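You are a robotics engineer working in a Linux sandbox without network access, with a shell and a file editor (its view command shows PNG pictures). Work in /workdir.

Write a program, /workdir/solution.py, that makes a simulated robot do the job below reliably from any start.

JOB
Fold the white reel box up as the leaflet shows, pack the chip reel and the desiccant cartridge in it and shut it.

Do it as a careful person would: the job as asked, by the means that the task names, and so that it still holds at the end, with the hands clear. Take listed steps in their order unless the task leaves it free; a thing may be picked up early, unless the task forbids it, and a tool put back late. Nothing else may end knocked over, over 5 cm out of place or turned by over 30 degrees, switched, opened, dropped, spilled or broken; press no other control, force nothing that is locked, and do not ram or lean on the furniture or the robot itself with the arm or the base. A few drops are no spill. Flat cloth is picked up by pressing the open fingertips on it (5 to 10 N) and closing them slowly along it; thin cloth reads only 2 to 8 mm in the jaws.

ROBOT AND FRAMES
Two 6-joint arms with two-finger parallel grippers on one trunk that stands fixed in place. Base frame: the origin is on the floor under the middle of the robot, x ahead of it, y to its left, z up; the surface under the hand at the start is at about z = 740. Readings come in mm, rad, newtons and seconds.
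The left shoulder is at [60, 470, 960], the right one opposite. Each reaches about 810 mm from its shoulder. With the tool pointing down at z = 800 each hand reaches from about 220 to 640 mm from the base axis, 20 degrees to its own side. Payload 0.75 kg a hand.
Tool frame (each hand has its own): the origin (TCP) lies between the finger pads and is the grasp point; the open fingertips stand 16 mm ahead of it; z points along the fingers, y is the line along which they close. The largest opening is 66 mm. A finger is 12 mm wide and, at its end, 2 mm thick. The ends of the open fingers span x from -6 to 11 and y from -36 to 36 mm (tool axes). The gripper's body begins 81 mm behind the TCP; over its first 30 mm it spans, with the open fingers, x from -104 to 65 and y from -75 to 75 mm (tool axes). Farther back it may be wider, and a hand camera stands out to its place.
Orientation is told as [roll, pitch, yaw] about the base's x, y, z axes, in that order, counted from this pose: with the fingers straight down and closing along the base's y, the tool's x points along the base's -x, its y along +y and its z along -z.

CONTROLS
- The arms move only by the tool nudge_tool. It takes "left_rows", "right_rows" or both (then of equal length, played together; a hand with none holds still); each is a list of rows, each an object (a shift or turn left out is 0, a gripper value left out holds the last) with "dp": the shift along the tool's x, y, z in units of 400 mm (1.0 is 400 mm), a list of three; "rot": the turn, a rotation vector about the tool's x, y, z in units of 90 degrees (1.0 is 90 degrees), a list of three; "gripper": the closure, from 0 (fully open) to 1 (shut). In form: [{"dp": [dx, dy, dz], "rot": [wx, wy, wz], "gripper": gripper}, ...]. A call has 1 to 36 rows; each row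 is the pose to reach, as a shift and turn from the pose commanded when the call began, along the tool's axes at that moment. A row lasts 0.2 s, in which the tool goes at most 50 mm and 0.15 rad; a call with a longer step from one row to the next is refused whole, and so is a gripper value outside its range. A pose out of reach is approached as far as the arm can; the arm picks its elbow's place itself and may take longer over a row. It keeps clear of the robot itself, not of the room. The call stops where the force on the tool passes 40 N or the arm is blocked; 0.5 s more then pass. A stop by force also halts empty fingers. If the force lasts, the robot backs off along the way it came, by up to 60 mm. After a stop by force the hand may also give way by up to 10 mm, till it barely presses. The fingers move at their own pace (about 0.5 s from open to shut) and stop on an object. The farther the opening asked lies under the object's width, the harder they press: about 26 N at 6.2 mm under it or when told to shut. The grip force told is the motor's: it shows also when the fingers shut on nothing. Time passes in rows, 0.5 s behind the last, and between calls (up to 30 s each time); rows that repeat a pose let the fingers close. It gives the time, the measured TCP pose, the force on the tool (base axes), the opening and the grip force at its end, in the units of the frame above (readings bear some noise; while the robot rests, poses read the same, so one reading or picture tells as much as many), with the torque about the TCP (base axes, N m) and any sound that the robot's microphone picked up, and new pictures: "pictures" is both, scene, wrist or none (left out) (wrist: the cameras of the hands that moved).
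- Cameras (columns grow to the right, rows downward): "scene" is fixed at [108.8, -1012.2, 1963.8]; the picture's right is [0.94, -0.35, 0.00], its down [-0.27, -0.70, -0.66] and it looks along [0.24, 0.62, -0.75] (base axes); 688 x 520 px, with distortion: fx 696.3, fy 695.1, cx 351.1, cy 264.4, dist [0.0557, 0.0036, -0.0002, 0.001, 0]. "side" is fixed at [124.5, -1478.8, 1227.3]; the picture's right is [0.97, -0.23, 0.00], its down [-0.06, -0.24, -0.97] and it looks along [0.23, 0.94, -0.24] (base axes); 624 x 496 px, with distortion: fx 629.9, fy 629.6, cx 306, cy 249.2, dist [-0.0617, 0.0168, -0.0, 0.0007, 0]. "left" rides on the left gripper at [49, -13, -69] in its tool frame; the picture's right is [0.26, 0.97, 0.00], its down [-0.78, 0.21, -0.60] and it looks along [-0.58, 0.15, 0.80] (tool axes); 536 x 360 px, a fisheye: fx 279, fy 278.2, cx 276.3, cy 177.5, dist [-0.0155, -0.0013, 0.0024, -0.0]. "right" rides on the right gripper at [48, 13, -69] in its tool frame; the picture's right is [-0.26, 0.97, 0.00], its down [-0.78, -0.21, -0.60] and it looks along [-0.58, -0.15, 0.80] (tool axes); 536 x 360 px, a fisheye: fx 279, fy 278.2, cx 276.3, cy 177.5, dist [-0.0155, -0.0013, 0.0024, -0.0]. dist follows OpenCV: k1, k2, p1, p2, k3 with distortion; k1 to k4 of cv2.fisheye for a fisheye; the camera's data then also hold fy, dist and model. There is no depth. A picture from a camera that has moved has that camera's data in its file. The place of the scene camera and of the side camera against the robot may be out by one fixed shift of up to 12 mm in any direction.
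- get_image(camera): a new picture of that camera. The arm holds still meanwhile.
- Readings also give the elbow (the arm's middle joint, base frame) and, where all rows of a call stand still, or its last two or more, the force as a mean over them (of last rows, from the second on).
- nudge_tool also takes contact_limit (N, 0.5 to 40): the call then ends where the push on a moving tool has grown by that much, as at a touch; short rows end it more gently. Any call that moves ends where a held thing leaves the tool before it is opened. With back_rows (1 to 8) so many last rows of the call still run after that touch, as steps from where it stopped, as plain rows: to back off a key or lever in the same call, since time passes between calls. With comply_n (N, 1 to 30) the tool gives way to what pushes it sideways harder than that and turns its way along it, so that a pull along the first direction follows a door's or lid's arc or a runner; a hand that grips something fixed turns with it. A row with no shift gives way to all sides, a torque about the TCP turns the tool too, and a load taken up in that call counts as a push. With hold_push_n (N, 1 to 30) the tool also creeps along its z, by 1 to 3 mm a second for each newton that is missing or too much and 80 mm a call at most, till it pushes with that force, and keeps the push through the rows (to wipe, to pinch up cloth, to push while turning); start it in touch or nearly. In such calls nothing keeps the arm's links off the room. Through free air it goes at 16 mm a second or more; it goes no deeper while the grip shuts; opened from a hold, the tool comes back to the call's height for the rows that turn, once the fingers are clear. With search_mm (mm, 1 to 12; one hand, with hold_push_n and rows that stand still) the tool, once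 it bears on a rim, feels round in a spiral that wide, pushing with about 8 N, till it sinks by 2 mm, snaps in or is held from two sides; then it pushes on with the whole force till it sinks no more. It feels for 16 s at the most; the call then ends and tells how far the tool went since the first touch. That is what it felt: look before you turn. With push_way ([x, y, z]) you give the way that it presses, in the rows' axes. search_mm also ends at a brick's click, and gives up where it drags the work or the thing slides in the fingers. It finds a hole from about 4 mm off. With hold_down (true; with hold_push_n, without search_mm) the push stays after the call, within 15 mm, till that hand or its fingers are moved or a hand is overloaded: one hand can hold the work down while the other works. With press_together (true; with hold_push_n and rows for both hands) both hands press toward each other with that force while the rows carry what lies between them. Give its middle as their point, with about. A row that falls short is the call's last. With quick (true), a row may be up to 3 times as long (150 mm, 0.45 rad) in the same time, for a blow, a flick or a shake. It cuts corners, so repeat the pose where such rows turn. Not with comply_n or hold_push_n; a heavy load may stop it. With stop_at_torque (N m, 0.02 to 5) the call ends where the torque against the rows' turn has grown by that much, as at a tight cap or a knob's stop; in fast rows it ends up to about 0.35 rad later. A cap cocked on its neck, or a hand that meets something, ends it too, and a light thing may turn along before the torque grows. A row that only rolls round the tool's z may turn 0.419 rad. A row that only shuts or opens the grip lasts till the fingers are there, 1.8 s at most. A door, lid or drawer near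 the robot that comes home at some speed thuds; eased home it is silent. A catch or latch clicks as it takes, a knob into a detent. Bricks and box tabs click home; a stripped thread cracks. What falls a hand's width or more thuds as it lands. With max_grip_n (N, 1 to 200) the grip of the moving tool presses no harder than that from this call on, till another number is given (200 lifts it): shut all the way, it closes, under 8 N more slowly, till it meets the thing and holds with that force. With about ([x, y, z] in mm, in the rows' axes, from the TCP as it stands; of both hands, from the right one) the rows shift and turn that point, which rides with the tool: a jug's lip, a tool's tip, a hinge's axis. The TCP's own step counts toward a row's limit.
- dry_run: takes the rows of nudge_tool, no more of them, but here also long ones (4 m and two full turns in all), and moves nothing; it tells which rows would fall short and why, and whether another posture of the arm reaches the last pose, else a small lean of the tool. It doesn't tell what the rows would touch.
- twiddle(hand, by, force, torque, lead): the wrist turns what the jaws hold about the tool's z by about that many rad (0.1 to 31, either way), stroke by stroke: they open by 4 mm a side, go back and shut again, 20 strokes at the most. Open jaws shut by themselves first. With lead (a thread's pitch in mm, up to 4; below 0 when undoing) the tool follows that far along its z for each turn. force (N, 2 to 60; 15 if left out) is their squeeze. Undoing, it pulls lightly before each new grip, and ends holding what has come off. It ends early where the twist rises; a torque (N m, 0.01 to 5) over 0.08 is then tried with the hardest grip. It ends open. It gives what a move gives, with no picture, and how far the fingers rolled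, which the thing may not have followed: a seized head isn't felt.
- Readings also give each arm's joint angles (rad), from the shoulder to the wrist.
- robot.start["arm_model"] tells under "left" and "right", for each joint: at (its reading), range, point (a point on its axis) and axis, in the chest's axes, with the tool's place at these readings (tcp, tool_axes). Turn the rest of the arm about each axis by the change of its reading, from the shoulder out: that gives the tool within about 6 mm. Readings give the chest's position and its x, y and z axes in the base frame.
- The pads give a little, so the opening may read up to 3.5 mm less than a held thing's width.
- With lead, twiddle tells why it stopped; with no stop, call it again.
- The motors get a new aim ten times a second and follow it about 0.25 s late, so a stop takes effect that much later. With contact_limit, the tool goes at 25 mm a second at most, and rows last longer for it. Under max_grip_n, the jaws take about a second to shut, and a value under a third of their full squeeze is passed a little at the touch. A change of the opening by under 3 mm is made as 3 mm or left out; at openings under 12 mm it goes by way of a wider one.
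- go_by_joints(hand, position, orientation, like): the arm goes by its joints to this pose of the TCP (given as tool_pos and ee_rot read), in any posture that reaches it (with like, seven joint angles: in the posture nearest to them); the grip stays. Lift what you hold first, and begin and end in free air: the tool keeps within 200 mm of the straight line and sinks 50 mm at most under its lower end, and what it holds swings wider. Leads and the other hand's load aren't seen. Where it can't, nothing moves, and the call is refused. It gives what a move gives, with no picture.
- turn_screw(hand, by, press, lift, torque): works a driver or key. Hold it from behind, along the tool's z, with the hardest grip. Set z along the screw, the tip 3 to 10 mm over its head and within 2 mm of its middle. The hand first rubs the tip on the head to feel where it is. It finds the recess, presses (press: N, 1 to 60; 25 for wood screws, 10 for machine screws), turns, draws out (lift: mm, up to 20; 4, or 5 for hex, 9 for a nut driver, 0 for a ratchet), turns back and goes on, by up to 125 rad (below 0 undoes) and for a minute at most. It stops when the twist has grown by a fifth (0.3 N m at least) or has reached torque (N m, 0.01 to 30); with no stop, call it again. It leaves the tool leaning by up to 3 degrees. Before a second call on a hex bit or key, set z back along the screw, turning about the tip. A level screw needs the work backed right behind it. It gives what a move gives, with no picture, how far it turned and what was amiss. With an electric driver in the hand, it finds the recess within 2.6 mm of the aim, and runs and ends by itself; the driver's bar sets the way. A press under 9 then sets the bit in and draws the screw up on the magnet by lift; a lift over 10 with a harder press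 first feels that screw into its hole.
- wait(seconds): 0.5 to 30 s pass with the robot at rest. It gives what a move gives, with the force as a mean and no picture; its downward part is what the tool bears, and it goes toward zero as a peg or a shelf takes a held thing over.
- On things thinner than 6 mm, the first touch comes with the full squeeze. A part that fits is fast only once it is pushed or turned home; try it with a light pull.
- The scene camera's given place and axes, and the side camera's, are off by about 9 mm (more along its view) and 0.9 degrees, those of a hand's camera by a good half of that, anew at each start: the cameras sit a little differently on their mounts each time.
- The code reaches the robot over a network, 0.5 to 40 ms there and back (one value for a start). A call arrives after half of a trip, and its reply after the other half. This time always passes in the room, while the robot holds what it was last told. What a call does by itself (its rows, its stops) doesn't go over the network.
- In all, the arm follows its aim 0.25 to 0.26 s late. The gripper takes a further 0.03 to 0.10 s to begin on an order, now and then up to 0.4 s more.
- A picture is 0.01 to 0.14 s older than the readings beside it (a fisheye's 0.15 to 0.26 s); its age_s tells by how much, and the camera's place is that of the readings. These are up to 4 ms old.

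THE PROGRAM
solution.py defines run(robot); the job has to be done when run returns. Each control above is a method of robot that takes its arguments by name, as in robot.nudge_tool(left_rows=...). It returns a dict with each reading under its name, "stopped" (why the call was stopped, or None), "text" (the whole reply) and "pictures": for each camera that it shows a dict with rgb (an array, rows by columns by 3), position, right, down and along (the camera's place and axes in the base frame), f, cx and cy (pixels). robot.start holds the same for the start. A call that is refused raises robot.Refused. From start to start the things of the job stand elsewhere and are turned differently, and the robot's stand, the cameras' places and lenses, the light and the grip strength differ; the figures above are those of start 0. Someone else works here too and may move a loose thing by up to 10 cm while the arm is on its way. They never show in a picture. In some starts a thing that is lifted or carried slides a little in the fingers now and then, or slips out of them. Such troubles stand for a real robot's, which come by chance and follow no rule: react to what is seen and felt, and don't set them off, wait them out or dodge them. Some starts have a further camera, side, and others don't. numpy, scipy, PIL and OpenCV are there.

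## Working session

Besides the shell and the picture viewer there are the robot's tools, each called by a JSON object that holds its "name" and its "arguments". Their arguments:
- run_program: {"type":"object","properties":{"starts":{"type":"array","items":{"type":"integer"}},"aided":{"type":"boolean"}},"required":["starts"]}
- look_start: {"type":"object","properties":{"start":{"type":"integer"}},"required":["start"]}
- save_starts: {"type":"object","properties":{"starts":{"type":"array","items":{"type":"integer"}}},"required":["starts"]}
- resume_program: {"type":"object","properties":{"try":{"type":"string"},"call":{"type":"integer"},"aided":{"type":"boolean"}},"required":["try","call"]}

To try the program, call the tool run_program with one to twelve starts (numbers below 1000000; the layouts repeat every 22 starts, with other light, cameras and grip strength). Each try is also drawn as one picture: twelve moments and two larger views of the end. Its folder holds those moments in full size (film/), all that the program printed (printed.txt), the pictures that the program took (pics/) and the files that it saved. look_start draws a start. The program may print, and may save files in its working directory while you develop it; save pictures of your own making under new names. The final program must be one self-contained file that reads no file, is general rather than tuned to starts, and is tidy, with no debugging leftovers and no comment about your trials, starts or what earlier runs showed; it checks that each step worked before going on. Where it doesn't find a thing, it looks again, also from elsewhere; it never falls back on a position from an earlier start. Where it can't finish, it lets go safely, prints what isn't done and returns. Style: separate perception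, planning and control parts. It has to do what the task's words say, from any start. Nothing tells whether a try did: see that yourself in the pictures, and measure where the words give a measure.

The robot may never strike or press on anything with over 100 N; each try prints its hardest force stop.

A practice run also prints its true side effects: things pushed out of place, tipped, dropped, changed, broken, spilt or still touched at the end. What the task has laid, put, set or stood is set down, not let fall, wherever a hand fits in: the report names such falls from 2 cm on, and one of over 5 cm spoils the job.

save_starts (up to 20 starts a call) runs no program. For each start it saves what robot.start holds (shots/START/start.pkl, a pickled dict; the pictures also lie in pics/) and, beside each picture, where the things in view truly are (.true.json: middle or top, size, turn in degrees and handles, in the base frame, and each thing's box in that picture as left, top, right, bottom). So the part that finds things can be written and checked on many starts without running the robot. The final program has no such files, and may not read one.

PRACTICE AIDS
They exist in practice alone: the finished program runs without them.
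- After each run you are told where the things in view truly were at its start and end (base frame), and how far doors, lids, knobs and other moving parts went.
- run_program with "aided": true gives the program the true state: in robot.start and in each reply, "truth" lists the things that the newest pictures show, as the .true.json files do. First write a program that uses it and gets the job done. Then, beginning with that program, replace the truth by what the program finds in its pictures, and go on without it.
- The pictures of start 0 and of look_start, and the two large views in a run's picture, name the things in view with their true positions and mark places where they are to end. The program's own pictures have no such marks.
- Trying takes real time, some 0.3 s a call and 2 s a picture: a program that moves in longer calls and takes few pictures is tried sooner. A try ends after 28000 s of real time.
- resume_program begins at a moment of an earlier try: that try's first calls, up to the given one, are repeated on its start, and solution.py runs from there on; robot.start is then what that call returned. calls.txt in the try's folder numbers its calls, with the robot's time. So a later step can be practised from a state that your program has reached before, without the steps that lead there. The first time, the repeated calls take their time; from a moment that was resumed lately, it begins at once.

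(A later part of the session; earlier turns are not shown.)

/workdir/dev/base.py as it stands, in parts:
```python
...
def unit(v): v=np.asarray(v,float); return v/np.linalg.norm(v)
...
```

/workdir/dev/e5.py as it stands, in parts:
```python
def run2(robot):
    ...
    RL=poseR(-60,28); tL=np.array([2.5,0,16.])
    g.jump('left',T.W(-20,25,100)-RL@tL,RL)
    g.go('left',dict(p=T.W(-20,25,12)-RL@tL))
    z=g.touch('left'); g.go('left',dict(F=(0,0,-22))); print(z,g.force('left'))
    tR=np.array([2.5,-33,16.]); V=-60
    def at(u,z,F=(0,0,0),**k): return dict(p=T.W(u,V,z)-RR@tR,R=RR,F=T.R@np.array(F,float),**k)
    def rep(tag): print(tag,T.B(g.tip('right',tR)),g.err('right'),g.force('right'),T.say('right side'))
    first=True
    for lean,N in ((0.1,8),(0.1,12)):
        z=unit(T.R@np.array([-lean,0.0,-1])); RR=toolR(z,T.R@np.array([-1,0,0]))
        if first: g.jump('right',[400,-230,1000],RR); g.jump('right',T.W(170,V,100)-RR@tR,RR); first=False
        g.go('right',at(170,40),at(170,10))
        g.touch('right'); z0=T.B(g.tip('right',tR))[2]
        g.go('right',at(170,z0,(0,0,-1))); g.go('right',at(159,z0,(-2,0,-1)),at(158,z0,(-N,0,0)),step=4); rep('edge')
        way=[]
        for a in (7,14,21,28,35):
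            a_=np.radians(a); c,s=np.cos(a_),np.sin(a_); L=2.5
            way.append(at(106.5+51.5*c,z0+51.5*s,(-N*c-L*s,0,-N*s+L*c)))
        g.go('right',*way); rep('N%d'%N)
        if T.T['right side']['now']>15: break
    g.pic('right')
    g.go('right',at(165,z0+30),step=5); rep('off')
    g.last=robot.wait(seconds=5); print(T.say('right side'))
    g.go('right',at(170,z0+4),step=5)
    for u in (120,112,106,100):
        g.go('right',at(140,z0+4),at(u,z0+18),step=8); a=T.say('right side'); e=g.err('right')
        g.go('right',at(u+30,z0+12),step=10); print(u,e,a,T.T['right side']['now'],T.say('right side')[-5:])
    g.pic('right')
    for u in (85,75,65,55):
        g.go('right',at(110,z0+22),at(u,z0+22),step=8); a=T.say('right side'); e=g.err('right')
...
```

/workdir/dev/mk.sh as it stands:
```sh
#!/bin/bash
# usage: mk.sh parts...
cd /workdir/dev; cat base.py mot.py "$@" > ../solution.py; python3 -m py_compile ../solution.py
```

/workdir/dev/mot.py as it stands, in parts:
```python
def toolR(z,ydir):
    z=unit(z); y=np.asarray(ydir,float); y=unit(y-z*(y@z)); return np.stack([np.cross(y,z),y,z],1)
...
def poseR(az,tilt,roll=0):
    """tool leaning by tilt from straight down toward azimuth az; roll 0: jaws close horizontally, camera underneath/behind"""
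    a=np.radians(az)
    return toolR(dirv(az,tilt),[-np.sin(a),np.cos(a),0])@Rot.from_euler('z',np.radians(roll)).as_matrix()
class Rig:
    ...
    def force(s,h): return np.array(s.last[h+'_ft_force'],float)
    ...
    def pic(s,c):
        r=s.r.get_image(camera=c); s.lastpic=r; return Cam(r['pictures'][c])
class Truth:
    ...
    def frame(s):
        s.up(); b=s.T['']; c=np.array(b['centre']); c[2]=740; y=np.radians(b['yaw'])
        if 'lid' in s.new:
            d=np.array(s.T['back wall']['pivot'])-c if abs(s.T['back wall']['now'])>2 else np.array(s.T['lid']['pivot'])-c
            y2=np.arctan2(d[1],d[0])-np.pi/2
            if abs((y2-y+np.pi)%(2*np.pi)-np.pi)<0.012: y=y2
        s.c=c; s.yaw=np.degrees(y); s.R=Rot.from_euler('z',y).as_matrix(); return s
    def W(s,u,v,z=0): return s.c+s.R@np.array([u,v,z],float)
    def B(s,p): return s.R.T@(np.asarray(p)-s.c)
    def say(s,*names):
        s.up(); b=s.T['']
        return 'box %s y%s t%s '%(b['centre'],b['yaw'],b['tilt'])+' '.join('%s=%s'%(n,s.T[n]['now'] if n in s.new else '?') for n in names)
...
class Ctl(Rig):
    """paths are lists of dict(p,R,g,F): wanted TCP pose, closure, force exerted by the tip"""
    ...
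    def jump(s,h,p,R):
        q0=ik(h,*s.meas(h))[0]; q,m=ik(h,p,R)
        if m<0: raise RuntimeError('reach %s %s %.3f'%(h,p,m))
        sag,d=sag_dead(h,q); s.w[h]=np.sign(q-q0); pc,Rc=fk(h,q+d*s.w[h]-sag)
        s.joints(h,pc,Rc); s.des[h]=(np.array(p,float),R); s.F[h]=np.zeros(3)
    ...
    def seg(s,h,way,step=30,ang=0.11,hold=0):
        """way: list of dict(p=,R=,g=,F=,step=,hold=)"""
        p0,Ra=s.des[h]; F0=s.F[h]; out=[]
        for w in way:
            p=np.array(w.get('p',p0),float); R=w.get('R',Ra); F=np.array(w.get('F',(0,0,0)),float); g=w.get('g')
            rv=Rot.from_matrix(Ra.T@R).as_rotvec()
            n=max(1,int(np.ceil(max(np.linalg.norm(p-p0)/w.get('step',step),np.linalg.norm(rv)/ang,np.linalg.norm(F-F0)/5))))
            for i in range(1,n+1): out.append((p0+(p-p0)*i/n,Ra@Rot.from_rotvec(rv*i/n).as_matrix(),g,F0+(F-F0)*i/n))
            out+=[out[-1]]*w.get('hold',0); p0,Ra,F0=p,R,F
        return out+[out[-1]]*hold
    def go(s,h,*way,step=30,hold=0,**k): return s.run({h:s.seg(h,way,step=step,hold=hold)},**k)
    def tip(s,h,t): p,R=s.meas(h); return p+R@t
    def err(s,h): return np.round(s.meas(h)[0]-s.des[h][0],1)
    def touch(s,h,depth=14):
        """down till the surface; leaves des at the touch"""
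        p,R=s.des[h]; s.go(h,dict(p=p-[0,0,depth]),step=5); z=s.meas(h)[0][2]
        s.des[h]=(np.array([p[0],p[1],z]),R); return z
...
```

{"name": "run_program", "arguments": {"starts": [4], "aided": true}}

```text
start 4: the program ran to its end; ended at 89 s after 40 calls; force stops 0; side effects: ship box is still touched; picture: runs/009_start4/film.png
truly, at the start (base frame, mm): white reel box middle [366.0, -94.0, 741.0], turned -5.0 degrees; chip reel middle [580.0, -347.0, 835.0], turned 1.0 degrees; white reel box inside top [367.0, -92.0, 743.0], turned -5.0 degrees; desiccant cartridge middle [557.0, 426.0, 748.0], turned -124.0 degrees; white reel box lid middle [390.0, 174.0, 741.0], turned to 0.0 degrees (shut 90.0, open 0.0); white reel box back wall middle [378.0, 43.0, 741.0], turned to -0.0 degrees (shut 90.0, open 0.0); white reel box right lid wing middle [512.0, 167.0, 741.0], turned to 0.0 degrees (shut 90.0, open 0.0); white reel box left lid wing middle [268.0, 188.0, 741.0], turned to 0.0 degrees (shut 90.0, open 0.0); white reel box lid flap middle [401.0, 301.0, 741.0], turned to 0.0 degrees (shut 90.0, open 0.0); white reel box right back ear middle [510.0, 31.0, 741.0], turned to 0.0 degrees (shut 90.0, open 0.0); white reel box left back ear middle [247.0, 54.0, 741.0], turned to 0.0 degrees (shut 90.0, open 0.0); white reel box right side middle [498.0, -105.0, 741.0], turned to 0.0 degrees (shut 90.0, open 0.0); white reel box left side middle [235.0, -83.0, 741.0], turned to 0.0 degrees (shut 90.0, open 0.0); box leaflet middle [707.0, 17.0, 873.0], turned -90.0 degrees; white reel box front wall middle [355.0, -231.0, 741.0], turned to -0.0 degrees (shut 90.0, open 0.0)
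truly, at the end (base frame, mm): white reel box middle [358.0, -93.0, 741.0], turned -8.0 degrees; chip reel middle [580.0, -347.0, 835.0], turned 1.0 degrees; white reel box inside top [358.0, -91.0, 743.0], turned -8.0 degrees; desiccant cartridge middle [557.0, 426.0, 748.0], turned -124.0 degrees; white reel box right side middle [473.0, -108.0, 765.0], turned to 68.1 degrees (shut 90.0, open 0.0); white reel box right front ear middle [455.0, -245.0, 765.0], turned to -0.3 degrees (shut 90.0, open 0.0); white reel box back wall middle [376.0, 43.0, 741.0], turned to 0.0 degrees (shut 90.0, open 0.0); white reel box left side middle [227.0, -76.0, 742.0], turned to 0.0 degrees (shut 90.0, open 0.0); white reel box front wall middle [340.0, -229.0, 741.0], turned to -0.0 degrees (shut 90.0, open 0.0); white reel box left back ear middle [245.0, 60.0, 742.0], turned to 0.1 degrees (shut 90.0, open 0.0); white reel box wall top middle [336.0, -258.0, 741.0], turned to 0.0 degrees (shut 90.0, open 0.0); white reel box right back ear middle [491.0, 27.0, 765.0], turned to -0.3 degrees (shut 90.0, open 0.0); white reel box inner wall middle [332.0, -286.0, 742.0], turned to 0.0 degrees (shut 90.0, open 0.0); white reel box left front ear middle [209.0, -212.0, 742.0], turned to 0.0 degrees (shut 90.0, open 0.0); reel holder middle [579.0, -347.0, 761.0], turned -89.0 degrees; white reel box lid middle [393.0, 174.0, 741.0], turned to -0.0 degrees (shut 90.0, open 0.0)
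truly, parts that move: white reel box lid turns from 90 (shut) to 0 (open) degrees: 0 at the start, 0 to 0 on the way, -0 at the end; white reel box back wall turns from 90 (shut) to 0 (open) degrees: -0 at the start, -0 to -0 on the way, 0 at the end; white reel box right lid wing turns from 90 (shut) to 0 (open) degrees: 0 at the start, 0 to 0 on the way, 0 at the end; white reel box left lid wing turns from 90 (shut) to 0 (open) degrees: 0 at the start, 0 to 0 on the way, 0 at the end; white reel box lid flap turns from 90 (shut) to 0 (open) degrees: 0 at the start, 0 to 0 on the way, 0 at the end; white reel box right back ear turns from 90 (shut) to 0 (open) degrees: 0 at the start, -0.3 to 0 on the way, -0.3 at the end; white reel box left back ear turns from 90 (shut) to 0 (open) degrees: 0 at the start, 0 to 0.1 on the way, 0.1 at the end; white reel box right side turns from 90 (shut) to 0 (open) degrees: 0 at the start, 0 to 134.3 on the way, 68.1 at the end
758.9 [ 4.5 -8.  22.5]
edge [155.8 -62.6   0.6] [-2.1 -2.2  1.6] [18.7  6.7 -4.9] box [365.0, -93.0, 741.0] y-5.0 t0 right side=0.1
N8 [124.1 -53.9  19.5] [-23.    7.8  -7.9] [11.5  9.5 -5. ] box [365.0, -93.0, 741.0] y-5.0 t0 right side=1.0
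edge [151.7 -63.2   0. ] [-5.8 -2.5  1.7] [15.   2.1 -3.9] box [362.0, -92.0, 741.0] y-6.0 t0 right side=1.7
N12 [141.3 -68.1  22. ] [-7.1 -7.1 -5.5] [22.9  7.2 -5.1] box [358.0, -93.0, 741.0] y-7.0 t0 right side=27.8
off [166.1 -62.2  26.5] [ 1.  -2.2 -2.8] [-11.2  -7.5   1.9] box [358.0, -93.0, 741.0] y-7.0 t0 right side=8.7
box [358.0, -93.0, 741.0] y-7.0 t0 right side=8.7
120 [16.  -2.2  7.2] box [358.0, -93.0, 741.0] y-7.0 t0 right side=36.9 36.9 =14.9
112 [16.6 -2.5 10.6] box [358.0, -93.0, 741.0] y-8.0 t0 right side=48.5 48.5 =21.3
106 [14.3 -4.1  6.8] box [358.0, -93.0, 741.0] y-8.0 t0 right side=57.1 57.1 =30.9
100 [11.8 -4.5  5.1] box [358.0, -93.0, 741.0] y-8.0 t0 right side=66.6 66.6 =39.2
85 [13.2 -4.1  5.4] box [358.0, -93.0, 741.0] y-8.0 t0 right side=85.4 =50.0
75 [15.1 -6.1  3.2] box [358.0, -93.0, 741.0] y-8.0 t0 right side=102.8 =51.8
65 [15.6 -7.9  3.8] box [358.0, -93.0, 741.0] y-8.0 t0 right side=121.1 =60.0
55 [15.5 -8.6  4.8] box [358.0, -93.0, 741.0] y-8.0 t0 right side=134.3 =68.2
box [358.0, -93.0, 741.0] y-8.0 t0 right side=68.1
```

```bash
cd /workdir/dev; python3 - <<'E'
s=open('e5.py').read()
s=s.replace("for lean,N in ((0.1,8),(0.1,12)):","for lean,N in ((0.1,12),(0.1,13)):")
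i=s.index("    g.pic('right')\n    g.go('right',at(165")
s=s[:i]+'''    g.pic('right'); T.frame()
    def arc(a,r,L=4,**k):
        a_=np.radians(a); c,s=np.cos(a_),np.sin(a_)
        return at(106.5+r*c+2*s,z0+1.5+r*s-2*c,(-L*s,0,L*c),**k)
    g.go('right',at(165,z0+30),step=5); g.go('right',at(170,z0+2),at(135,z0+2),at(120,z0+15,(-5,0,3)),at(105,z0+30,(-5,0,0)),step=8); rep('up')
    for top,wait in ((120,0),(150,0),(165,0),(165,20),(178,0),(178,20),(178,0),(178,0),(178,0)):
        g.go('right',*[arc(a,36,5 if a<170 else 10) for a in list(range(90,top,15))+[top]],step=12); a=T.say('right side')
        if wait: g.last=robot.wait(seconds=wait)
        g.go('right',*[arc(a,36,0) for a in list(range(top-15,90,-15))],at(140,z0+36),step=15); print(top,wait,a,T.say('right side')[-5:])
    g.pic('right'); g.pic('scene')
    for i in range(2): g.last=robot.wait(seconds=30); print(T.say('right side'))
'''
open('e6.py','w').write(s)
E
./mk.sh e6.py
```

```text
(no output)
```

{"name": "run_program", "arguments": {"starts": [4], "aided": true}}

```text
start 4: the program ran to its end; ended at 167 s after 43 calls; force stops 0; side effects: ship box is still touched; picture: runs/010_start4/film.png
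truly, at the start (base frame, mm): white reel box middle [366.0, -94.0, 741.0], turned -5.0 degrees; chip reel middle [580.0, -347.0, 835.0], turned 1.0 degrees; white reel box inside top [367.0, -92.0, 743.0], turned -5.0 degrees; desiccant cartridge middle [557.0, 426.0, 748.0], turned -124.0 degrees; white reel box lid middle [390.0, 174.0, 741.0], turned to 0.0 degrees (shut 90.0, open 0.0); white reel box back wall middle [378.0, 43.0, 741.0], turned to -0.0 degrees (shut 90.0, open 0.0); white reel box right lid wing middle [512.0, 167.0, 741.0], turned to 0.0 degrees (shut 90.0, open 0.0); white reel box left lid wing middle [268.0, 188.0, 741.0], turned to 0.0 degrees (shut 90.0, open 0.0); white reel box lid flap middle [401.0, 301.0, 741.0], turned to 0.0 degrees (shut 90.0, open 0.0); white reel box right back ear middle [510.0, 31.0, 741.0], turned to 0.0 degrees (shut 90.0, open 0.0); white reel box left back ear middle [247.0, 54.0, 741.0], turned to 0.0 degrees (shut 90.0, open 0.0); white reel box right side middle [498.0, -105.0, 741.0], turned to 0.0 degrees (shut 90.0, open 0.0); white reel box left side middle [235.0, -83.0, 741.0], turned to 0.0 degrees (shut 90.0, open 0.0); box leaflet middle [707.0, 17.0, 873.0], turned -90.0 degrees; white reel box front wall middle [355.0, -231.0, 741.0], turned to -0.0 degrees (shut 90.0, open 0.0)
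truly, at the end (base frame, mm): white reel box middle [359.0, -92.0, 741.0], turned -7.0 degrees; chip reel middle [580.0, -347.0, 835.0], turned 1.0 degrees; white reel box inside top [359.0, -90.0, 743.0], turned -7.0 degrees; desiccant cartridge middle [557.0, 426.0, 748.0], turned -124.0 degrees; white reel box right side middle [490.0, -108.0, 741.0], turned to 0.0 degrees (shut 90.0, open 0.0); white reel box right front ear middle [473.0, -245.0, 742.0], turned to 0.0 degrees (shut 90.0, open 0.0); white reel box back wall middle [376.0, 44.0, 741.0], turned to 0.0 degrees (shut 90.0, open 0.0); white reel box left side middle [228.0, -76.0, 742.0], turned to 0.0 degrees (shut 90.0, open 0.0); white reel box front wall middle [342.0, -228.0, 742.0], turned to 0.0 degrees (shut 90.0, open 0.0); white reel box left back ear middle [245.0, 60.0, 742.0], turned to 0.2 degrees (shut 90.0, open 0.0); white reel box wall top middle [338.0, -257.0, 742.0], turned to -0.0 degrees (shut 90.0, open 0.0); white reel box inner wall middle [335.0, -285.0, 742.0], turned to 0.0 degrees (shut 90.0, open 0.0); white reel box right back ear middle [507.0, 27.0, 742.0], turned to 0.0 degrees (shut 90.0, open 0.0); white reel box left front ear middle [211.0, -212.0, 742.0], turned to 0.0 degrees (shut 90.0, open 0.0); reel holder middle [579.0, -347.0, 761.0], turned -89.0 degrees; white reel box lid middle [392.0, 175.0, 741.0], turned to -0.0 degrees (shut 90.0, open 0.0)
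truly, parts that move: white reel box lid turns from 90 (shut) to 0 (open) degrees: 0 at the start, 0 to 0 on the way, -0 at the end; white reel box back wall turns from 90 (shut) to 0 (open) degrees: -0 at the start, -0 to -0 on the way, 0 at the end; white reel box right lid wing turns from 90 (shut) to 0 (open) degrees: 0 at the start, 0 to 0 on the way, 0 at the end; white reel box left lid wing turns from 90 (shut) to 0 (open) degrees: 0 at the start, 0 to 0 on the way, 0 at the end; white reel box lid flap turns from 90 (shut) to 0 (open) degrees: 0 at the start, 0 to 0 on the way, 0 at the end; white reel box right back ear turns from 90 (shut) to 0 (open) degrees: 0 at the start, 0 to 0 on the way, 0 at the end; white reel box left back ear turns from 90 (shut) to 0 (open) degrees: 0 at the start, 0 to 0.2 on the way, 0.2 at the end; white reel box right side turns from 90 (shut) to 0 (open) degrees: 0 at the start, 0 to 0.6 on the way, 0 at the end
759.0 [  7.3 -13.5  20.1]
edge [151.9 -64.2   1. ] [-5.7 -3.4  2.8] [14.9  2.  -3.1] box [362.0, -92.0, 741.0] y-6.0 t0 right side=0.5
N12 [111.9 -50.4  14.3] [-34.2  12.1 -11.8] [11.2  9.5 -5.5] box [362.0, -92.0, 741.0] y-6.0 t0 right side=-0.0
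edge [149.6 -60.2  -0.2] [-7.6  0.5  1.5] [17.7  3.4 -3.8] box [360.0, -92.0, 741.0] y-7.0 t0 right side=0.6
N13 [109.3 -51.1  13.5] [-36.6  11.9 -12.7] [12.1  8.  -4.4] box [359.0, -92.0, 741.0] y-7.0 t0 right side=0.2
up [ 91.4 -56.5  24.9] [-12.6   4.9  -3.7] [ 9.7  7.3 -4.4] box [359.0, -92.0, 741.0] y-7.0 t0 right side=-0.0
120 0 box [359.0, -92.0, 741.0] y-7.0 t0 right side=0.0 e=0.0
150 0 box [359.0, -92.0, 741.0] y-7.0 t0 right side=0.0 e=0.0
165 0 box [359.0, -92.0, 741.0] y-7.0 t0 right side=0.0 e=0.0
165 20 box [359.0, -92.0, 741.0] y-7.0 t0 right side=0.0 e=0.0
178 0 box [359.0, -92.0, 741.0] y-7.0 t0 right side=0.0 e=0.0
178 20 box [359.0, -92.0, 741.0] y-7.0 t0 right side=0.0 e=0.0
178 0 box [359.0, -92.0, 741.0] y-7.0 t0 right side=0.0 e=0.0
178 0 box [359.0, -92.0, 741.0] y-7.0 t0 right side=0.0 e=0.0
178 0 box [359.0, -92.0, 741.0] y-7.0 t0 right side=0.0 e=0.0
box [359.0, -92.0, 741.0] y-7.0 t0 right side=0.0
box [359.0, -92.0, 741.0] y-7.0 t0 right side=0.0
```

```bash
cd /workdir/dev; cat >> mot.py <<'E'
class Count:
    def __init__(s,robot,n): s._r=robot; s.n=n; s.start=robot.start; s.Refused=robot.Refused
    def __getattr__(s,k):
        f=getattr(s._r,k)
        def call(**a): s.n+=1; return f(**a)
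        return call
MARKS={}
def begin(robot):
    st=pickle.loads(__import__('base64').b64decode(STATE)) if 'STATE' in globals() else None
    g=Ctl(Count(robot,st['n'] if st else 0))
    if st:
        for k in ('cmd','des','w','F','bias'): setattr(g,k,st[k])
    T=Truth(g)
    if st: T.T={**st['T'],**T.T}
    return g,T.frame(),(st['x'] if st else {})
def mark(name,g,T,**x):
    import copy
    MARKS[name]=copy.deepcopy(dict(n=g.r.n,T=T.T,x=x,**{k:getattr(g,k) for k in ('cmd','des','w','F','bias')})); pickle.dump(MARKS,open('marks.pkl','wb')); print('MARK',name,g.r.n)
E
cat > mkr.sh <<'E'
#!/bin/bash
# usage: mkr.sh run mark parts...
cd /workdir/dev; python3 -c "
import pickle,base64,sys
m=pickle.load(open('../runs/$1/marks.pkl','rb'))['$2']; print('STATE=%r'%base64.b64encode(pickle.dumps(m)).decode(),file=open('/tmp/state.py','w')); print('call',m['n'])"
shift 2; cat base.py mot.py /tmp/state.py "$@" > ../solution.py; python3 -m py_compile ../solution.py
E
chmod +x mkr.sh
cat > e6.py <<'E'
def run2(robot):
    g,T,X=begin(robot)
    RL=poseR(-60,28); tL=np.array([2.5,0,16.])
    g.jump('left',T.W(-20,10,100)-RL@tL,RL)
    g.go('left',dict(p=T.W(-20,10,12)-RL@tL))
    z=g.touch('left'); g.go('left',dict(F=(0,0,-22))); print(z,g.force('left'))
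    tR=np.array([2.5,-33,16.]); V=-50
    def at(u,z,F=(0,0,0),**k): return dict(p=T.W(u,V,z)-RR@tR,R=RR,F=T.R@np.array(F,float),**k)
    def rep(tag): print(tag,T.B(g.tip('right',tR)),g.err('right'),g.force('right'),T.say('right side'))
    first=True
    for lean,N in ((0.12,9),(0.12,11),(0.0,11),(0.0,13)):
        T.frame()
        z=unit(T.R@np.array([-lean,0.0,-1])); RR=toolR(z,T.R@np.array([-1,0,0]))
        if first: g.jump('right',[400,-230,1000],RR); g.jump('right',T.W(166,V,100)-RR@tR,RR); first=False; g.pic('right'); mark('pinned',g,T)
        g.go('right',at(166,40),at(166,10))
        g.touch('right',10); z0=T.B(g.tip('right',tR))[2]
        g.go('right',at(166,z0,(0,0,-5)),at(158,z0,(-5,0,-6)),at(158,z0,(-N-3,0,-6),hold=1),step=4); rep('edge z0 %.1f'%z0)
        way=[]
        for a in (3,7,14,21,28,35,42):
            a_=np.radians(a); c,s=np.cos(a_),np.sin(a_); L=min(a/4,3)
            way.append(at(106.5+51.5*c,z0+51.5*s,(-N*c-L*s,0,-N*s+L*c)))
        g.go('right',*way); rep('N%d'%N)
        if T.T['right side']['now']>15: break
    else: return
    g.pic('right'); T.frame()
    def arc(a,r,L=4,**k):
        a_=np.radians(a); c,s=np.cos(a_),np.sin(a_)
        return at(106.5+r*c+2*s,z0+1.5+r*s-2*c,(-L*s,0,L*c),**k)
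    g.go('right',at(165,z0+30),step=5); g.go('right',at(170,z0+2),at(135,z0+2),at(120,z0+15,(-5,0,3)),at(105,z0+30,(-5,0,0)),step=8); rep('up')
    mark('up',g,T,z0=z0,RR=RR)
    for top,wait in ((150,0),(165,0),(178,0),(178,10),(178,0),(178,0)):
        g.go('right',*[arc(a,36,5 if a<170 else 10) for a in list(range(90,top,15))+[top]],step=12); a=T.say('right side')
        if wait: g.last=robot.wait(seconds=wait)
        g.go('right',*[arc(a,36,0) for a in list(range(top-15,90,-15))],at(140,z0+36),step=15); print(top,wait,a,T.say('right side')[-5:])
    g.pic('right'); g.pic('scene')
    g.last=g.r.wait(seconds=15); print(T.say('right side'))
E
sed -i 's/g.last=robot.wait/g.last=g.r.wait/' e6.py; ./mk.sh e6.py
```

```text
(no output)
```

{"name": "run_program", "arguments": {"starts": [4], "aided": true}}

```text
start 4: the program ran to its end; ended at 28 s after 20 calls; force stops 1, the hardest at 41 N; side effects: none; picture: runs/011_start4/film.png
truly, at the start (base frame, mm): white reel box middle [366.0, -94.0, 741.0], turned -5.0 degrees; chip reel middle [580.0, -347.0, 835.0], turned 1.0 degrees; white reel box inside top [367.0, -92.0, 743.0], turned -5.0 degrees; desiccant cartridge middle [557.0, 426.0, 748.0], turned -124.0 degrees; white reel box lid middle [390.0, 174.0, 741.0], turned to 0.0 degrees (shut 90.0, open 0.0); white reel box back wall middle [378.0, 43.0, 741.0], turned to -0.0 degrees (shut 90.0, open 0.0); white reel box right lid wing middle [512.0, 167.0, 741.0], turned to 0.0 degrees (shut 90.0, open 0.0); white reel box left lid wing middle [268.0, 188.0, 741.0], turned to 0.0 degrees (shut 90.0, open 0.0); white reel box lid flap middle [401.0, 301.0, 741.0], turned to 0.0 degrees (shut 90.0, open 0.0); white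 reel box right back ear middle [510.0, 31.0, 741.0], turned to 0.0 degrees (shut 90.0, open 0.0); white reel box left back ear middle [247.0, 54.0, 741.0], turned to 0.0 degrees (shut 90.0, open 0.0); white reel box right side middle [498.0, -105.0, 741.0], turned to 0.0 degrees (shut 90.0, open 0.0); white reel box left side middle [235.0, -83.0, 741.0], turned to 0.0 degrees (shut 90.0, open 0.0); box leaflet middle [707.0, 17.0, 873.0], turned -90.0 degrees; white reel box front wall middle [355.0, -231.0, 741.0], turned to -0.0 degrees (shut 90.0, open 0.0)
truly, at the end (base frame, mm): white reel box middle [336.0, -80.0, 742.0], turned -9.0 degrees; chip reel middle [580.0, -347.0, 835.0], turned 1.0 degrees; white reel box inside top [337.0, -78.0, 743.0], turned -9.0 degrees; desiccant cartridge middle [557.0, 426.0, 748.0], turned -124.0 degrees; white reel box right side middle [467.0, -100.0, 745.0], turned to 8.6 degrees (shut 90.0, open 0.0); white reel box right front ear middle [446.0, -236.0, 745.0], turned to 0.0 degrees (shut 90.0, open 0.0); white reel box left side middle [206.0, -60.0, 742.0], turned to 0.0 degrees (shut 90.0, open 0.0); white reel box back wall middle [357.0, 56.0, 742.0], turned to -0.0 degrees (shut 90.0, open 0.0); white reel box front wall middle [316.0, -216.0, 742.0], turned to -0.0 degrees (shut 90.0, open 0.0); white reel box wall top middle [312.0, -244.0, 741.0], turned to 0.0 degrees (shut 90.0, open 0.0); white reel box left back ear middle [226.0, 75.0, 742.0], turned to 0.1 degrees (shut 90.0, open 0.0); white reel box inner wall middle [307.0, -272.0, 742.0], turned to 0.0 degrees (shut 90.0, open 0.0); white reel box right back ear middle [487.0, 36.0, 745.0], turned to 0.1 degrees (shut 90.0, open 0.0); white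 reel box left front ear middle [185.0, -196.0, 742.0], turned to 0.0 degrees (shut 90.0, open 0.0); reel holder middle [579.0, -347.0, 761.0], turned -89.0 degrees; white reel box lid middle [376.0, 186.0, 741.0], turned to 0.0 degrees (shut 90.0, open 0.0)
truly, parts that move: white reel box lid turns from 90 (shut) to 0 (open) degrees: 0 at the start, 0 to 0 on the way, 0 at the end; white reel box back wall turns from 90 (shut) to 0 (open) degrees: -0 at the start, -0 to -0 on the way, -0 at the end; white reel box right lid wing turns from 90 (shut) to 0 (open) degrees: 0 at the start, 0 to 0 on the way, 0 at the end; white reel box left lid wing turns from 90 (shut) to 0 (open) degrees: 0 at the start, 0 to 0 on the way, 0 at the end; white reel box lid flap turns from 90 (shut) to 0 (open) degrees: 0 at the start, 0 to 0 on the way, 0 at the end; white reel box right back ear turns from 90 (shut) to 0 (open) degrees: 0 at the start, 0 to 0.2 on the way, 0.1 at the end; white reel box left back ear turns from 90 (shut) to 0 (open) degrees: 0 at the start, 0 to 0.2 on the way, 0.1 at the end; white reel box right side turns from 90 (shut) to 0 (open) degrees: 0 at the start, 0 to 8.6 on the way, 8.6 at the end
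758.8 [  5.7 -11.7  21.1]
MARK pinned 7
edge z0 -0.6 [151.8 -53.6  -0.8] [-5.9 -2.9  0.7] [24.5  8.1 -2.6] box [362.0, -92.0, 741.0] y-6.0 t0 right side=0.0
N9 [116.3 -42.4  21.6] [-26.3   9.6 -10.1] [11.6  9.9 -4.7] box [362.0, -92.0, 741.0] y-6.0 t0 right side=0.1
edge z0 -0.7 [153.  -55.9  -0.9] [-4.9 -5.1  0.8] [24.9  7.2 -1.3] box [359.0, -92.0, 741.0] y-7.0 t0 right side=0.0
N11 [111.3 -39.9  20.2] [-30.7  12.9 -11.3] [11.   9.2 -5.2] box [357.0, -92.0, 741.0] y-7.0 t0 right side=6.0
STOPPED stopped in row 7 (left hand): the force on the tool passed its limit at 41 N (the readings are from after the stop); the commanded pose is now the measured one
edge z0 -0.0 [154.9 -54.6   0. ] [0. 0. 0.] [-3.1 -1.4  0.8] box [355.0, -92.0, 741.0] y-8.0 t0 right side=6.0
N11 [117.3 -40.5  29.2] [-25.3  12.1  -3.4] [ 9.8  8.2 -5.2] box [336.0, -80.0, 742.0] y-9.0 t0 right side=8.6
^^^^^
  File "solution.py", line 164, in run
    r=s.play({h:s.comp(h,v) for h,v in paths.items()},**k)
  File "solution.py", line 101, in play
    s.last=s.r.nudge_tool(**{h+'_rows':s.rows(h,v[i:i+36]) for h,v in paths.items()},**kk)
           ~~~~~~~~~~~~~~^^^^^^^^^^^^^^^^^^^^^^^^^^^^^^^^^^^^^^^^^^^^^^^^^^^^^^^^^^^^^^^^^
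  File "solution.py", line 195, in call
    def call(**a): s.n+=1; return f(**a)
                                  ~^^^^^
           ~~~~~~~~~~~~^^
Refused: row 4 steps farther than a row can; nothing moved
```

```bash
cd /workdir/dev; cat > e7.py <<'E'
def run2(robot):
    g,T,X=begin(robot)
    g.go('left',dict(F=(0,0,-16)))
    tR=np.array([2.5,-33,16.]); V=-50
    def at(u,z,F=(0,0,0),**k): return dict(p=T.W(u,V,z)-RR@tR,R=RR,F=T.R@np.array(F,float),**k)
    def rep(tag): print(tag,T.B(g.tip('right',tR)),g.err('right'),g.force('right'),T.say('right side'))
    z=unit(T.R@np.array([-0.12,0.0,-1])); RR=toolR(z,T.R@np.array([-1,0,0]))
    g.go('right',at(166,40),at(166,10)); g.touch('right',10); z0=T.B(g.tip('right',tR))[2]
    for N in (7,7,8,8):
        T.frame()
        g.go('right',at(166,z0,(0,0,-3)),at(158,z0,(-4,0,-3)),at(158,z0,(-N,0,-2)),step=4); rep('edge')
        if T.T['right side']['now']>12: break
        g.go('right',at(158,z0+3,(-N,0,1)),at(157.5,z0+7,(-N,0,2)),at(157,z0+10,(-N,0,2))); rep('N%d'%N)
        g.go('right',at(168,z0+10),step=6); rep('off')
        if T.T['right side']['now']>2.5: break
    def arc(a,r,L=4,**k):
        a_=np.radians(a); c,s=np.cos(a_),np.sin(a_)
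        return at(106.5+r*c+2*s,z0+1.5+r*s-2*c,(-L*s,0,L*c),**k)
    g.go('right',at(168,z0,(0,0,-2)),at(150,z0,(-3,0,-2)),at(145,z0+8,(-4,0,2)),at(135,z0+12,(-4,0,2)),at(120,z0+20,(-4,0,2)),at(105,z0+30,(-3,0,0)),step=6); rep('up')
    if T.T['right side']['now']<30: return
    T.frame(); mark('up',g,T,z0=z0,RR=RR)
    for top,wait in ((150,0),(165,0),(178,0),(178,10),(178,0),(178,0)):
        g.go('right',*[arc(a,36,3 if a<170 else 7) for a in list(range(90,top,15))+[top]],step=12); a=T.say('right side')
        if wait: g.last=g.r.wait(seconds=wait)
        g.go('right',*[arc(a,36,0) for a in list(range(top-15,90,-15))],at(140,z0+36),step=15); print(top,wait,a,T.say('right side')[-5:])
    g.pic('right'); g.pic('scene')
    g.last=g.r.wait(seconds=10); print(T.say('right side'))
E
sed -i 's/np.linalg.norm(F-F0)\/5)/np.linalg.norm(F-F0)\/4)/' mot.py
./mkr.sh 011_start4 pinned e7.py
```

```text
call 7
```

{"name": "resume_program", "arguments": {"try": "011_start4", "call": 7, "aided": true}}

```text
start 4: the program ran to its end; ended at 32 s after 16 calls; force stops 0; side effects: ship box is still touched; picture: runs/012_start4/film.png
truly, at the start (base frame, mm): white reel box middle [366.0, -94.0, 741.0], turned -5.0 degrees; chip reel middle [580.0, -347.0, 835.0], turned 1.0 degrees; white reel box inside top [367.0, -92.0, 743.0], turned -5.0 degrees; desiccant cartridge middle [557.0, 426.0, 748.0], turned -124.0 degrees; white reel box lid middle [390.0, 174.0, 741.0], turned to 0.0 degrees (shut 90.0, open 0.0); white reel box back wall middle [378.0, 43.0, 741.0], turned to -0.0 degrees (shut 90.0, open 0.0); white reel box right lid wing middle [512.0, 167.0, 741.0], turned to 0.0 degrees (shut 90.0, open 0.0); white reel box left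 lid wing middle [268.0, 188.0, 741.0], turned to 0.0 degrees (shut 90.0, open 0.0); white reel box lid flap middle [401.0, 301.0, 741.0], turned to 0.0 degrees (shut 90.0, open 0.0); white reel box right back ear middle [510.0, 31.0, 741.0], turned to 0.0 degrees (shut 90.0, open 0.0); white reel box left back ear middle [247.0, 54.0, 741.0], turned to 0.0 degrees (shut 90.0, open 0.0); white reel box right side middle [498.0, -105.0, 741.0], turned to 0.0 degrees (shut 90.0, open 0.0); white reel box left side middle [235.0, -83.0, 741.0], turned to 0.0 degrees (shut 90.0, open 0.0); box leaflet middle [707.0, 17.0, 873.0], turned -90.0 degrees; white reel box front wall middle [355.0, -231.0, 741.0], turned to -0.0 degrees (shut 90.0, open 0.0)
truly, at the end (base frame, mm): white reel box middle [360.0, -94.0, 741.0], turned -7.0 degrees; chip reel middle [580.0, -347.0, 835.0], turned 1.0 degrees; white reel box inside top [360.0, -92.0, 743.0], turned -7.0 degrees; desiccant cartridge middle [557.0, 426.0, 748.0], turned -124.0 degrees; white reel box right side middle [492.0, -110.0, 742.0], turned to 0.2 degrees (shut 90.0, open 0.0); white reel box left side middle [229.0, -78.0, 742.0], turned to 0.0 degrees (shut 90.0, open 0.0); white reel box right front ear middle [475.0, -246.0, 742.0], turned to 0.0 degrees (shut 90.0, open 0.0); white reel box front wall middle [344.0, -230.0, 742.0], turned to 0.0 degrees (shut 90.0, open 0.0); white reel box back wall middle [376.0, 42.0, 742.0], turned to 0.0 degrees (shut 90.0, open 0.0); white reel box wall top middle [341.0, -259.0, 742.0], turned to 0.0 degrees (shut 90.0, open 0.0); white reel box left back ear middle [245.0, 57.0, 742.0], turned to 0.1 degrees (shut 90.0, open 0.0); white reel box inner wall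 middle [337.0, -287.0, 742.0], turned to 0.0 degrees (shut 90.0, open 0.0); white reel box left front ear middle [213.0, -215.0, 742.0], turned to 0.0 degrees (shut 90.0, open 0.0); white reel box right back ear middle [507.0, 26.0, 742.0], turned to 0.0 degrees (shut 90.0, open 0.0); reel holder middle [579.0, -347.0, 761.0], turned -89.0 degrees; white reel box lid middle [392.0, 173.0, 742.0], turned to -0.0 degrees (shut 90.0, open 0.0)
truly, parts that move: white reel box lid turns from 90 (shut) to 0 (open) degrees: 0 at the start, 0 to 0 on the way, -0 at the end; white reel box back wall turns from 90 (shut) to 0 (open) degrees: -0 at the start, -0 to -0 on the way, 0 at the end; white reel box right lid wing turns from 90 (shut) to 0 (open) degrees: 0 at the start, 0 to 0 on the way, 0 at the end; white reel box left lid wing turns from 90 (shut) to 0 (open) degrees: 0 at the start, 0 to 0 on the way, 0 at the end; white reel box lid flap turns from 90 (shut) to 0 (open) degrees: 0 at the start, 0 to 0 on the way, 0 at the end; white reel box right back ear turns from 90 (shut) to 0 (open) degrees: 0 at the start, 0 to 0 on the way, 0 at the end; white reel box left back ear turns from 90 (shut) to 0 (open) degrees: 0 at the start, 0 to 0.1 on the way, 0.1 at the end; white reel box right side turns from 90 (shut) to 0 (open) degrees: 0 at the start, 0 to 10.7 on the way, 0.2 at the end
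edge [156.2 -53.1  -0.5] [-1.8 -2.9  0.6] [10.9  3.3 -5.4] box [365.0, -93.0, 741.0] y-5.0 t0 right side=0.1
N7 [154.7 -53.4   9. ] [-2.2 -3.1  0.3] [19.6  7.1 -8.9] box [365.0, -93.0, 741.0] y-5.0 t0 right side=10.7
off [167.1 -51.4   7.4] [-0.9 -1.2 -1.8] [-11.7  -9.1   1.8] box [365.0, -93.0, 741.0] y-5.0 t0 right side=0.0
edge [156.4 -53.1   0.6] [-1.7 -2.9  1.5] [12.6  3.1 -4.8] box [364.0, -93.0, 741.0] y-5.0 t0 right side=1.2
N7 [134.1 -39.8   6. ] [-21.   11.7  -1.8] [ 8.7  7.  -5. ] box [363.0, -93.0, 741.0] y-6.0 t0 right side=0.6
off [167.5 -53.    7.6] [-0.6 -2.7 -1.5] [-10.1  -7.    2.8] box [363.0, -93.0, 741.0] y-6.0 t0 right side=0.6
edge [157.4 -53.2  -0.7] [-0.6 -3.   0.4] [19.8  7.1 -5.7] box [363.0, -93.0, 741.0] y-6.0 t0 right side=0.7
N8 [131.9 -38.2   6.6] [-22.9  13.6  -1.2] [10.   9.  -5.3] box [362.0, -94.0, 741.0] y-6.0 t0 right side=-0.0
off [168.4 -51.8   6.3] [ 0.3 -1.6 -2.9] [-9.  -5.1  2.2] box [362.0, -94.0, 741.0] y-6.0 t0 right side=-0.0
edge [157.2 -52.5  -0.4] [-0.8 -2.4  0.7] [16.3  5.  -4.4] box [362.0, -94.0, 741.0] y-6.0 t0 right side=0.3
N8 [131.6 -37.6   6.2] [-23.1  14.4  -1.6] [11.3  8.9 -6. ] box [361.0, -94.0, 741.0] y-6.0 t0 right side=0.1
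off [167.9 -50.2   7.8] [ 0.1  0.  -1.3] [-11.6  -6.7   2.8] box [361.0, -94.0, 741.0] y-6.0 t0 right side=0.1
up [ 95.9 -47.5  26.3] [-8.4  3.4 -2.4] [11.1  8.3 -4.7] box [360.0, -94.0, 741.0] y-7.0 t0 right side=0.2
```

```bash
cd /workdir/dev; cat > e8.py <<'E'
def run2(robot):
    g,T,X=begin(robot)
    RL=poseR(-60,28); tL=np.array([2.5,0,16.])
    g.jump('left',T.W(-60,10,100)-RL@tL,RL)
    g.go('left',dict(p=T.W(-60,10,12)-RL@tL,g=0))
    z=g.touch('left'); g.go('left',dict(F=(0,0,-15))); print(z,g.force('left'))
    tR=np.array([2.5,-35,16.]); U=-130
    def at(v,z,F=(0,0,0),u=None,**k): return dict(p=T.W(u or U,v,z)-RR@tR,R=RR,F=T.R@np.array(F,float),**k)
    def rep(tag): print(tag,T.B(g.tip('right',tR)),g.err('right'),g.force('right'),T.say('left front ear','left side'))
    RR=poseR(90+T.yaw,55,90)
    g.jump('right',[300,-300,1050],poseR(60,20,45)); g.jump('right',T.W(U,-182,100)-RR@tR,RR)
    g.go('right',at(-182,12)); g.pic('right'); g.pic('scene'); g.pic('side'); g.touch('right',16); z0=T.B(g.tip('right',tR))[2]; rep('touch'); mark('a',g,T,z0=z0)
    g.go('right',at(-182,z0,(0,0,-3)),at(-169,z0,(0,3,-3)),step=5); rep('edge'); g.pic('right')
    g.go('right',at(-169,z0,(0,8,-3)),step=5); rep('edge8')
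    if T.T['left front ear']['now']<3:
        for a in (10,25,45):
            a_=np.radians(a); c,s=np.cos(a_),np.sin(a_); N=5; L=0.5
            g.go('right',at(-108-61*c,z0+61*s,(0,N*c+L*s,-N*s+L*c)),step=5); rep('a%d'%a)
        g.pic('right')
        g.go('right',at(-185,z0+40),step=8); rep('off')
    g.go('right',at(-182,z0+2),at(-170,z0,(0,0,-2)),step=10)
    for v in (-140,-120,-105,-90):
        g.go('right',at(v,z0,(0,2,-2),u=-145),step=6); rep('v%d'%v)
    g.pic('right'); g.pic('side'); mark('b',g,T,z0=z0)
E
./mk.sh e8.py
```

```text
(no output)
```

{"name": "run_program", "arguments": {"starts": [21], "aided": true}}

```text
start 21: the program ran to its end; ended at 29 s after 26 calls; force stops 3, the hardest at 48 N; side effects: ship box is still touched; ship box left front ear is still touched; picture: runs/013_start21/film.png
truly, at the start (base frame, mm): white reel box middle [413.0, 59.0, 741.0], turned -3.0 degrees; chip reel middle [475.0, -314.0, 835.0], turned 34.0 degrees; white reel box inside top [413.0, 61.0, 743.0], turned -3.0 degrees; desiccant cartridge middle [449.0, 547.0, 748.0], turned 65.0 degrees; white reel box lid middle [427.0, 328.0, 741.0], turned to 0.0 degrees (shut 90.0, open 0.0); white reel box back wall middle [420.0, 196.0, 741.0], turned to -0.0 degrees (shut 90.0, open 0.0); white reel box left lid wing middle [305.0, 338.0, 741.0], turned to 0.0 degrees (shut 90.0, open 0.0); white reel box right lid wing middle [550.0, 325.0, 741.0], turned to 0.0 degrees (shut 90.0, open 0.0); white reel box left back ear middle [288.0, 203.0, 741.0], turned to 0.0 degrees (shut 90.0, open 0.0); white reel box right back ear middle [552.0, 189.0, 741.0], turned to 0.0 degrees (shut 90.0, open 0.0); white reel box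 lid flap middle [434.0, 456.0, 741.0], turned to 0.0 degrees (shut 90.0, open 0.0); white reel box left side middle [281.0, 66.0, 741.0], turned to 0.0 degrees (shut 90.0, open 0.0); white reel box right side middle [545.0, 52.0, 741.0], turned to 0.0 degrees (shut 90.0, open 0.0); box leaflet middle [778.0, 120.0, 873.0], turned -81.0 degrees; white reel box front wall middle [405.0, -78.0, 741.0], turned to -0.0 degrees (shut 90.0, open 0.0)
truly, at the end (base frame, mm): white reel box middle [418.0, 81.0, 742.0], turned -6.0 degrees; chip reel middle [475.0, -314.0, 835.0], turned 34.0 degrees; white reel box inside top [418.0, 83.0, 743.0], turned -6.0 degrees; desiccant cartridge middle [449.0, 547.0, 748.0], turned 65.0 degrees; white reel box left front ear middle [272.0, -42.0, 741.0], turned to -0.0 degrees (shut 90.0, open 0.0); white reel box left side middle [286.0, 95.0, 741.0], turned to -0.0 degrees (shut 90.0, open 0.0); white reel box front wall middle [403.0, -55.0, 742.0], turned to 0.0 degrees (shut 90.0, open 0.0); white reel box wall top middle [400.0, -84.0, 742.0], turned to 0.0 degrees (shut 90.0, open 0.0); white reel box inner wall middle [397.0, -112.0, 742.0], turned to 0.0 degrees (shut 90.0, open 0.0); white reel box left back ear middle [301.0, 231.0, 742.0], turned to 0.0 degrees (shut 90.0, open 0.0); white reel box back wall middle [432.0, 218.0, 742.0], turned to -0.0 degrees (shut 90.0, open 0.0); white reel box right side middle [549.0, 67.0, 742.0], turned to 0.0 degrees (shut 90.0, open 0.0); white reel box right front ear middle [535.0, -69.0, 742.0], turned to 0.0 degrees (shut 90.0, open 0.0); white reel box right back ear middle [563.0, 203.0, 742.0], turned to 0.0 degrees (shut 90.0, open 0.0); white reel box left lid wing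 middle [325.0, 365.0, 742.0], turned to 0.0 degrees (shut 90.0, open 0.0); white reel box lid middle [446.0, 349.0, 741.0], turned to 0.0 degrees (shut 90.0, open 0.0)
truly, parts that move: white reel box lid turns from 90 (shut) to 0 (open) degrees: 0 at the start, 0 to 0 on the way, 0 at the end; white reel box back wall turns from 90 (shut) to 0 (open) degrees: -0 at the start, -0 to -0 on the way, -0 at the end; white reel box left lid wing turns from 90 (shut) to 0 (open) degrees: 0 at the start, 0 to 0 on the way, 0 at the end; white reel box right lid wing turns from 90 (shut) to 0 (open) degrees: 0 at the start, 0 to 0 on the way, 0 at the end; white reel box left back ear turns from 90 (shut) to 0 (open) degrees: 0 at the start, 0 to 0 on the way, 0 at the end; white reel box right back ear turns from 90 (shut) to 0 (open) degrees: 0 at the start, 0 to 0 on the way, 0 at the end; white reel box lid flap turns from 90 (shut) to 0 (open) degrees: 0 at the start, 0 to 0 on the way, 0 at the end; white reel box left side turns from 90 (shut) to 0 (open) degrees: 0 at the start, 0 to 0 on the way, -0 at the end
762.3 [ 0.5 -2.6 16.4]
touch [-132.1 -183.6   -0.4] [-1.3 -1.8  0. ] [-10.  -20.5  28.7] box [413.0, 59.0, 741.0] y-3.0 t0 left front ear=0.0 left side=0.0
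MARK a 11
STOPPED stopped in row 4 (right hand): the force on the tool passed its limit at 48 N (the readings are from after the stop); the commanded pose is now the measured one
edge [-131.7 -183.4    0.5] [0. 0. 0.] [0.3 0.2 1.8] box [413.0, 59.0, 741.0] y-3.0 t0 left front ear=0.0 left side=0.0
edge8 [-134.4 -160.6    5.1] [-4.3  8.   5.7] [-3.1 -4.2  4.6] box [413.0, 59.0, 741.0] y-3.0 t0 left front ear=-0.0 left side=0.0
a10 [-132.6 -159.1   18.4] [-2.8  8.2  8.4] [ 3.   4.1 -8.6] box [413.0, 59.0, 741.0] y-3.0 t0 left front ear=-0.0 left side=0.0
a25 [-131.6 -157.8   30.4] [-1.9  5.   5.2] [-0.7 -0.5 -7.9] box [413.0, 59.0, 741.0] y-3.0 t0 left front ear=-0.0 left side=0.0
a45 [-132.1 -149.4   44.8] [-2.6  1.7  2.2] [-0.4 -1.2 -7. ] box [413.0, 59.0, 741.0] y-3.0 t0 left front ear=-0.0 left side=0.0
off [-129.2 -184.2   43.6] [0.3 0.6 4.1] [ 4.7  4.4 -8. ] box [413.0, 59.0, 741.0] y-3.0 t0 left front ear=-0.0 left side=0.0
STOPPED stopped in row 3 (right hand): the force on the tool passed its limit at 43 N (the readings are from after the stop); the commanded pose is now the measured one
v-140 [-128.1 -174.9   -0.3] [0. 0. 0.] [-4.6 -9.3 10.6] box [413.0, 59.0, 741.0] y-3.0 t0 left front ear=-0.0 left side=0.0
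STOPPED stopped in row 4 (right hand): the force on the tool passed its limit at 40 N (the readings are from after the stop); the commanded pose is now the measured one
v-120 [-126.8 -172.4    0.2] [0. 0. 0.] [0.8 0.6 2.8] box [413.0, 59.0, 741.0] y-3.0 t0 left front ear=-0.0 left side=0.0
v-105 [-140.9 -106.4    3. ] [ 3.7 -1.8  3.5] [-1.3 -7.5  6.4] box [417.0, 79.0, 741.0] y-6.0 t0 left front ear=-0.0 left side=0.0
v-90 [-142.5  -90.9    2.9] [ 2.1 -1.2  3.4] [-1.9 -7.2  6.1] box [418.0, 81.0, 742.0] y-6.0 t0 left front ear=-0.0 left side=-0.0
MARK b 26
```

```bash
cd /workdir/dev; cat > e9.py <<'E'
def run2(robot):
    g,T,X=begin(robot); g.r.n=39
    tR=np.array([2.5,-33,16.]); V=-50; z0=-0.5
    def at(u,z,F=(0,0,0),**k): return dict(p=T.W(u,V,z)-RR@tR,R=RR,F=T.R@np.array(F,float),**k)
    def rep(tag): print(tag,T.B(g.tip('right',tR)),g.err('right'),g.force('right'),T.say('right side'))
    z=unit(T.R@np.array([-0.12,0.0,-1])); RR=toolR(z,T.R@np.array([-1,0,0]))
    g.jump('right',T.W(135,V,30)-RR@tR,RR); rep('s')
    def arc(a,r,L=4,**k):
        a_=np.radians(a); c,s=np.cos(a_),np.sin(a_)
        return at(106.5+r*c+2*s,z0+1.5+r*s-2*c,(-L*s,0,L*c),**k)
    for top,wait in ((150,0),(165,0),(178,0),(178,10),(178,0),(178,0)):
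        g.go('right',*[arc(a,36,3 if a<170 else 7) for a in list(range(90,top,15))+[top]],step=12); a=T.say('right side'); e=g.err('right')
        if wait: g.last=g.r.wait(seconds=wait)
        g.go('right',*[arc(a,36,0) for a in list(range(top-15,90,-15))],at(140,z0+36),step=15); print(top,wait,e,a,T.say('right side')[-5:])
    g.pic('right'); g.pic('scene')
    g.last=g.r.wait(seconds=10); print(T.say('right side')); mark('a',g,T)
E
./mk.sh e9.py
```

```text
(no output)
```

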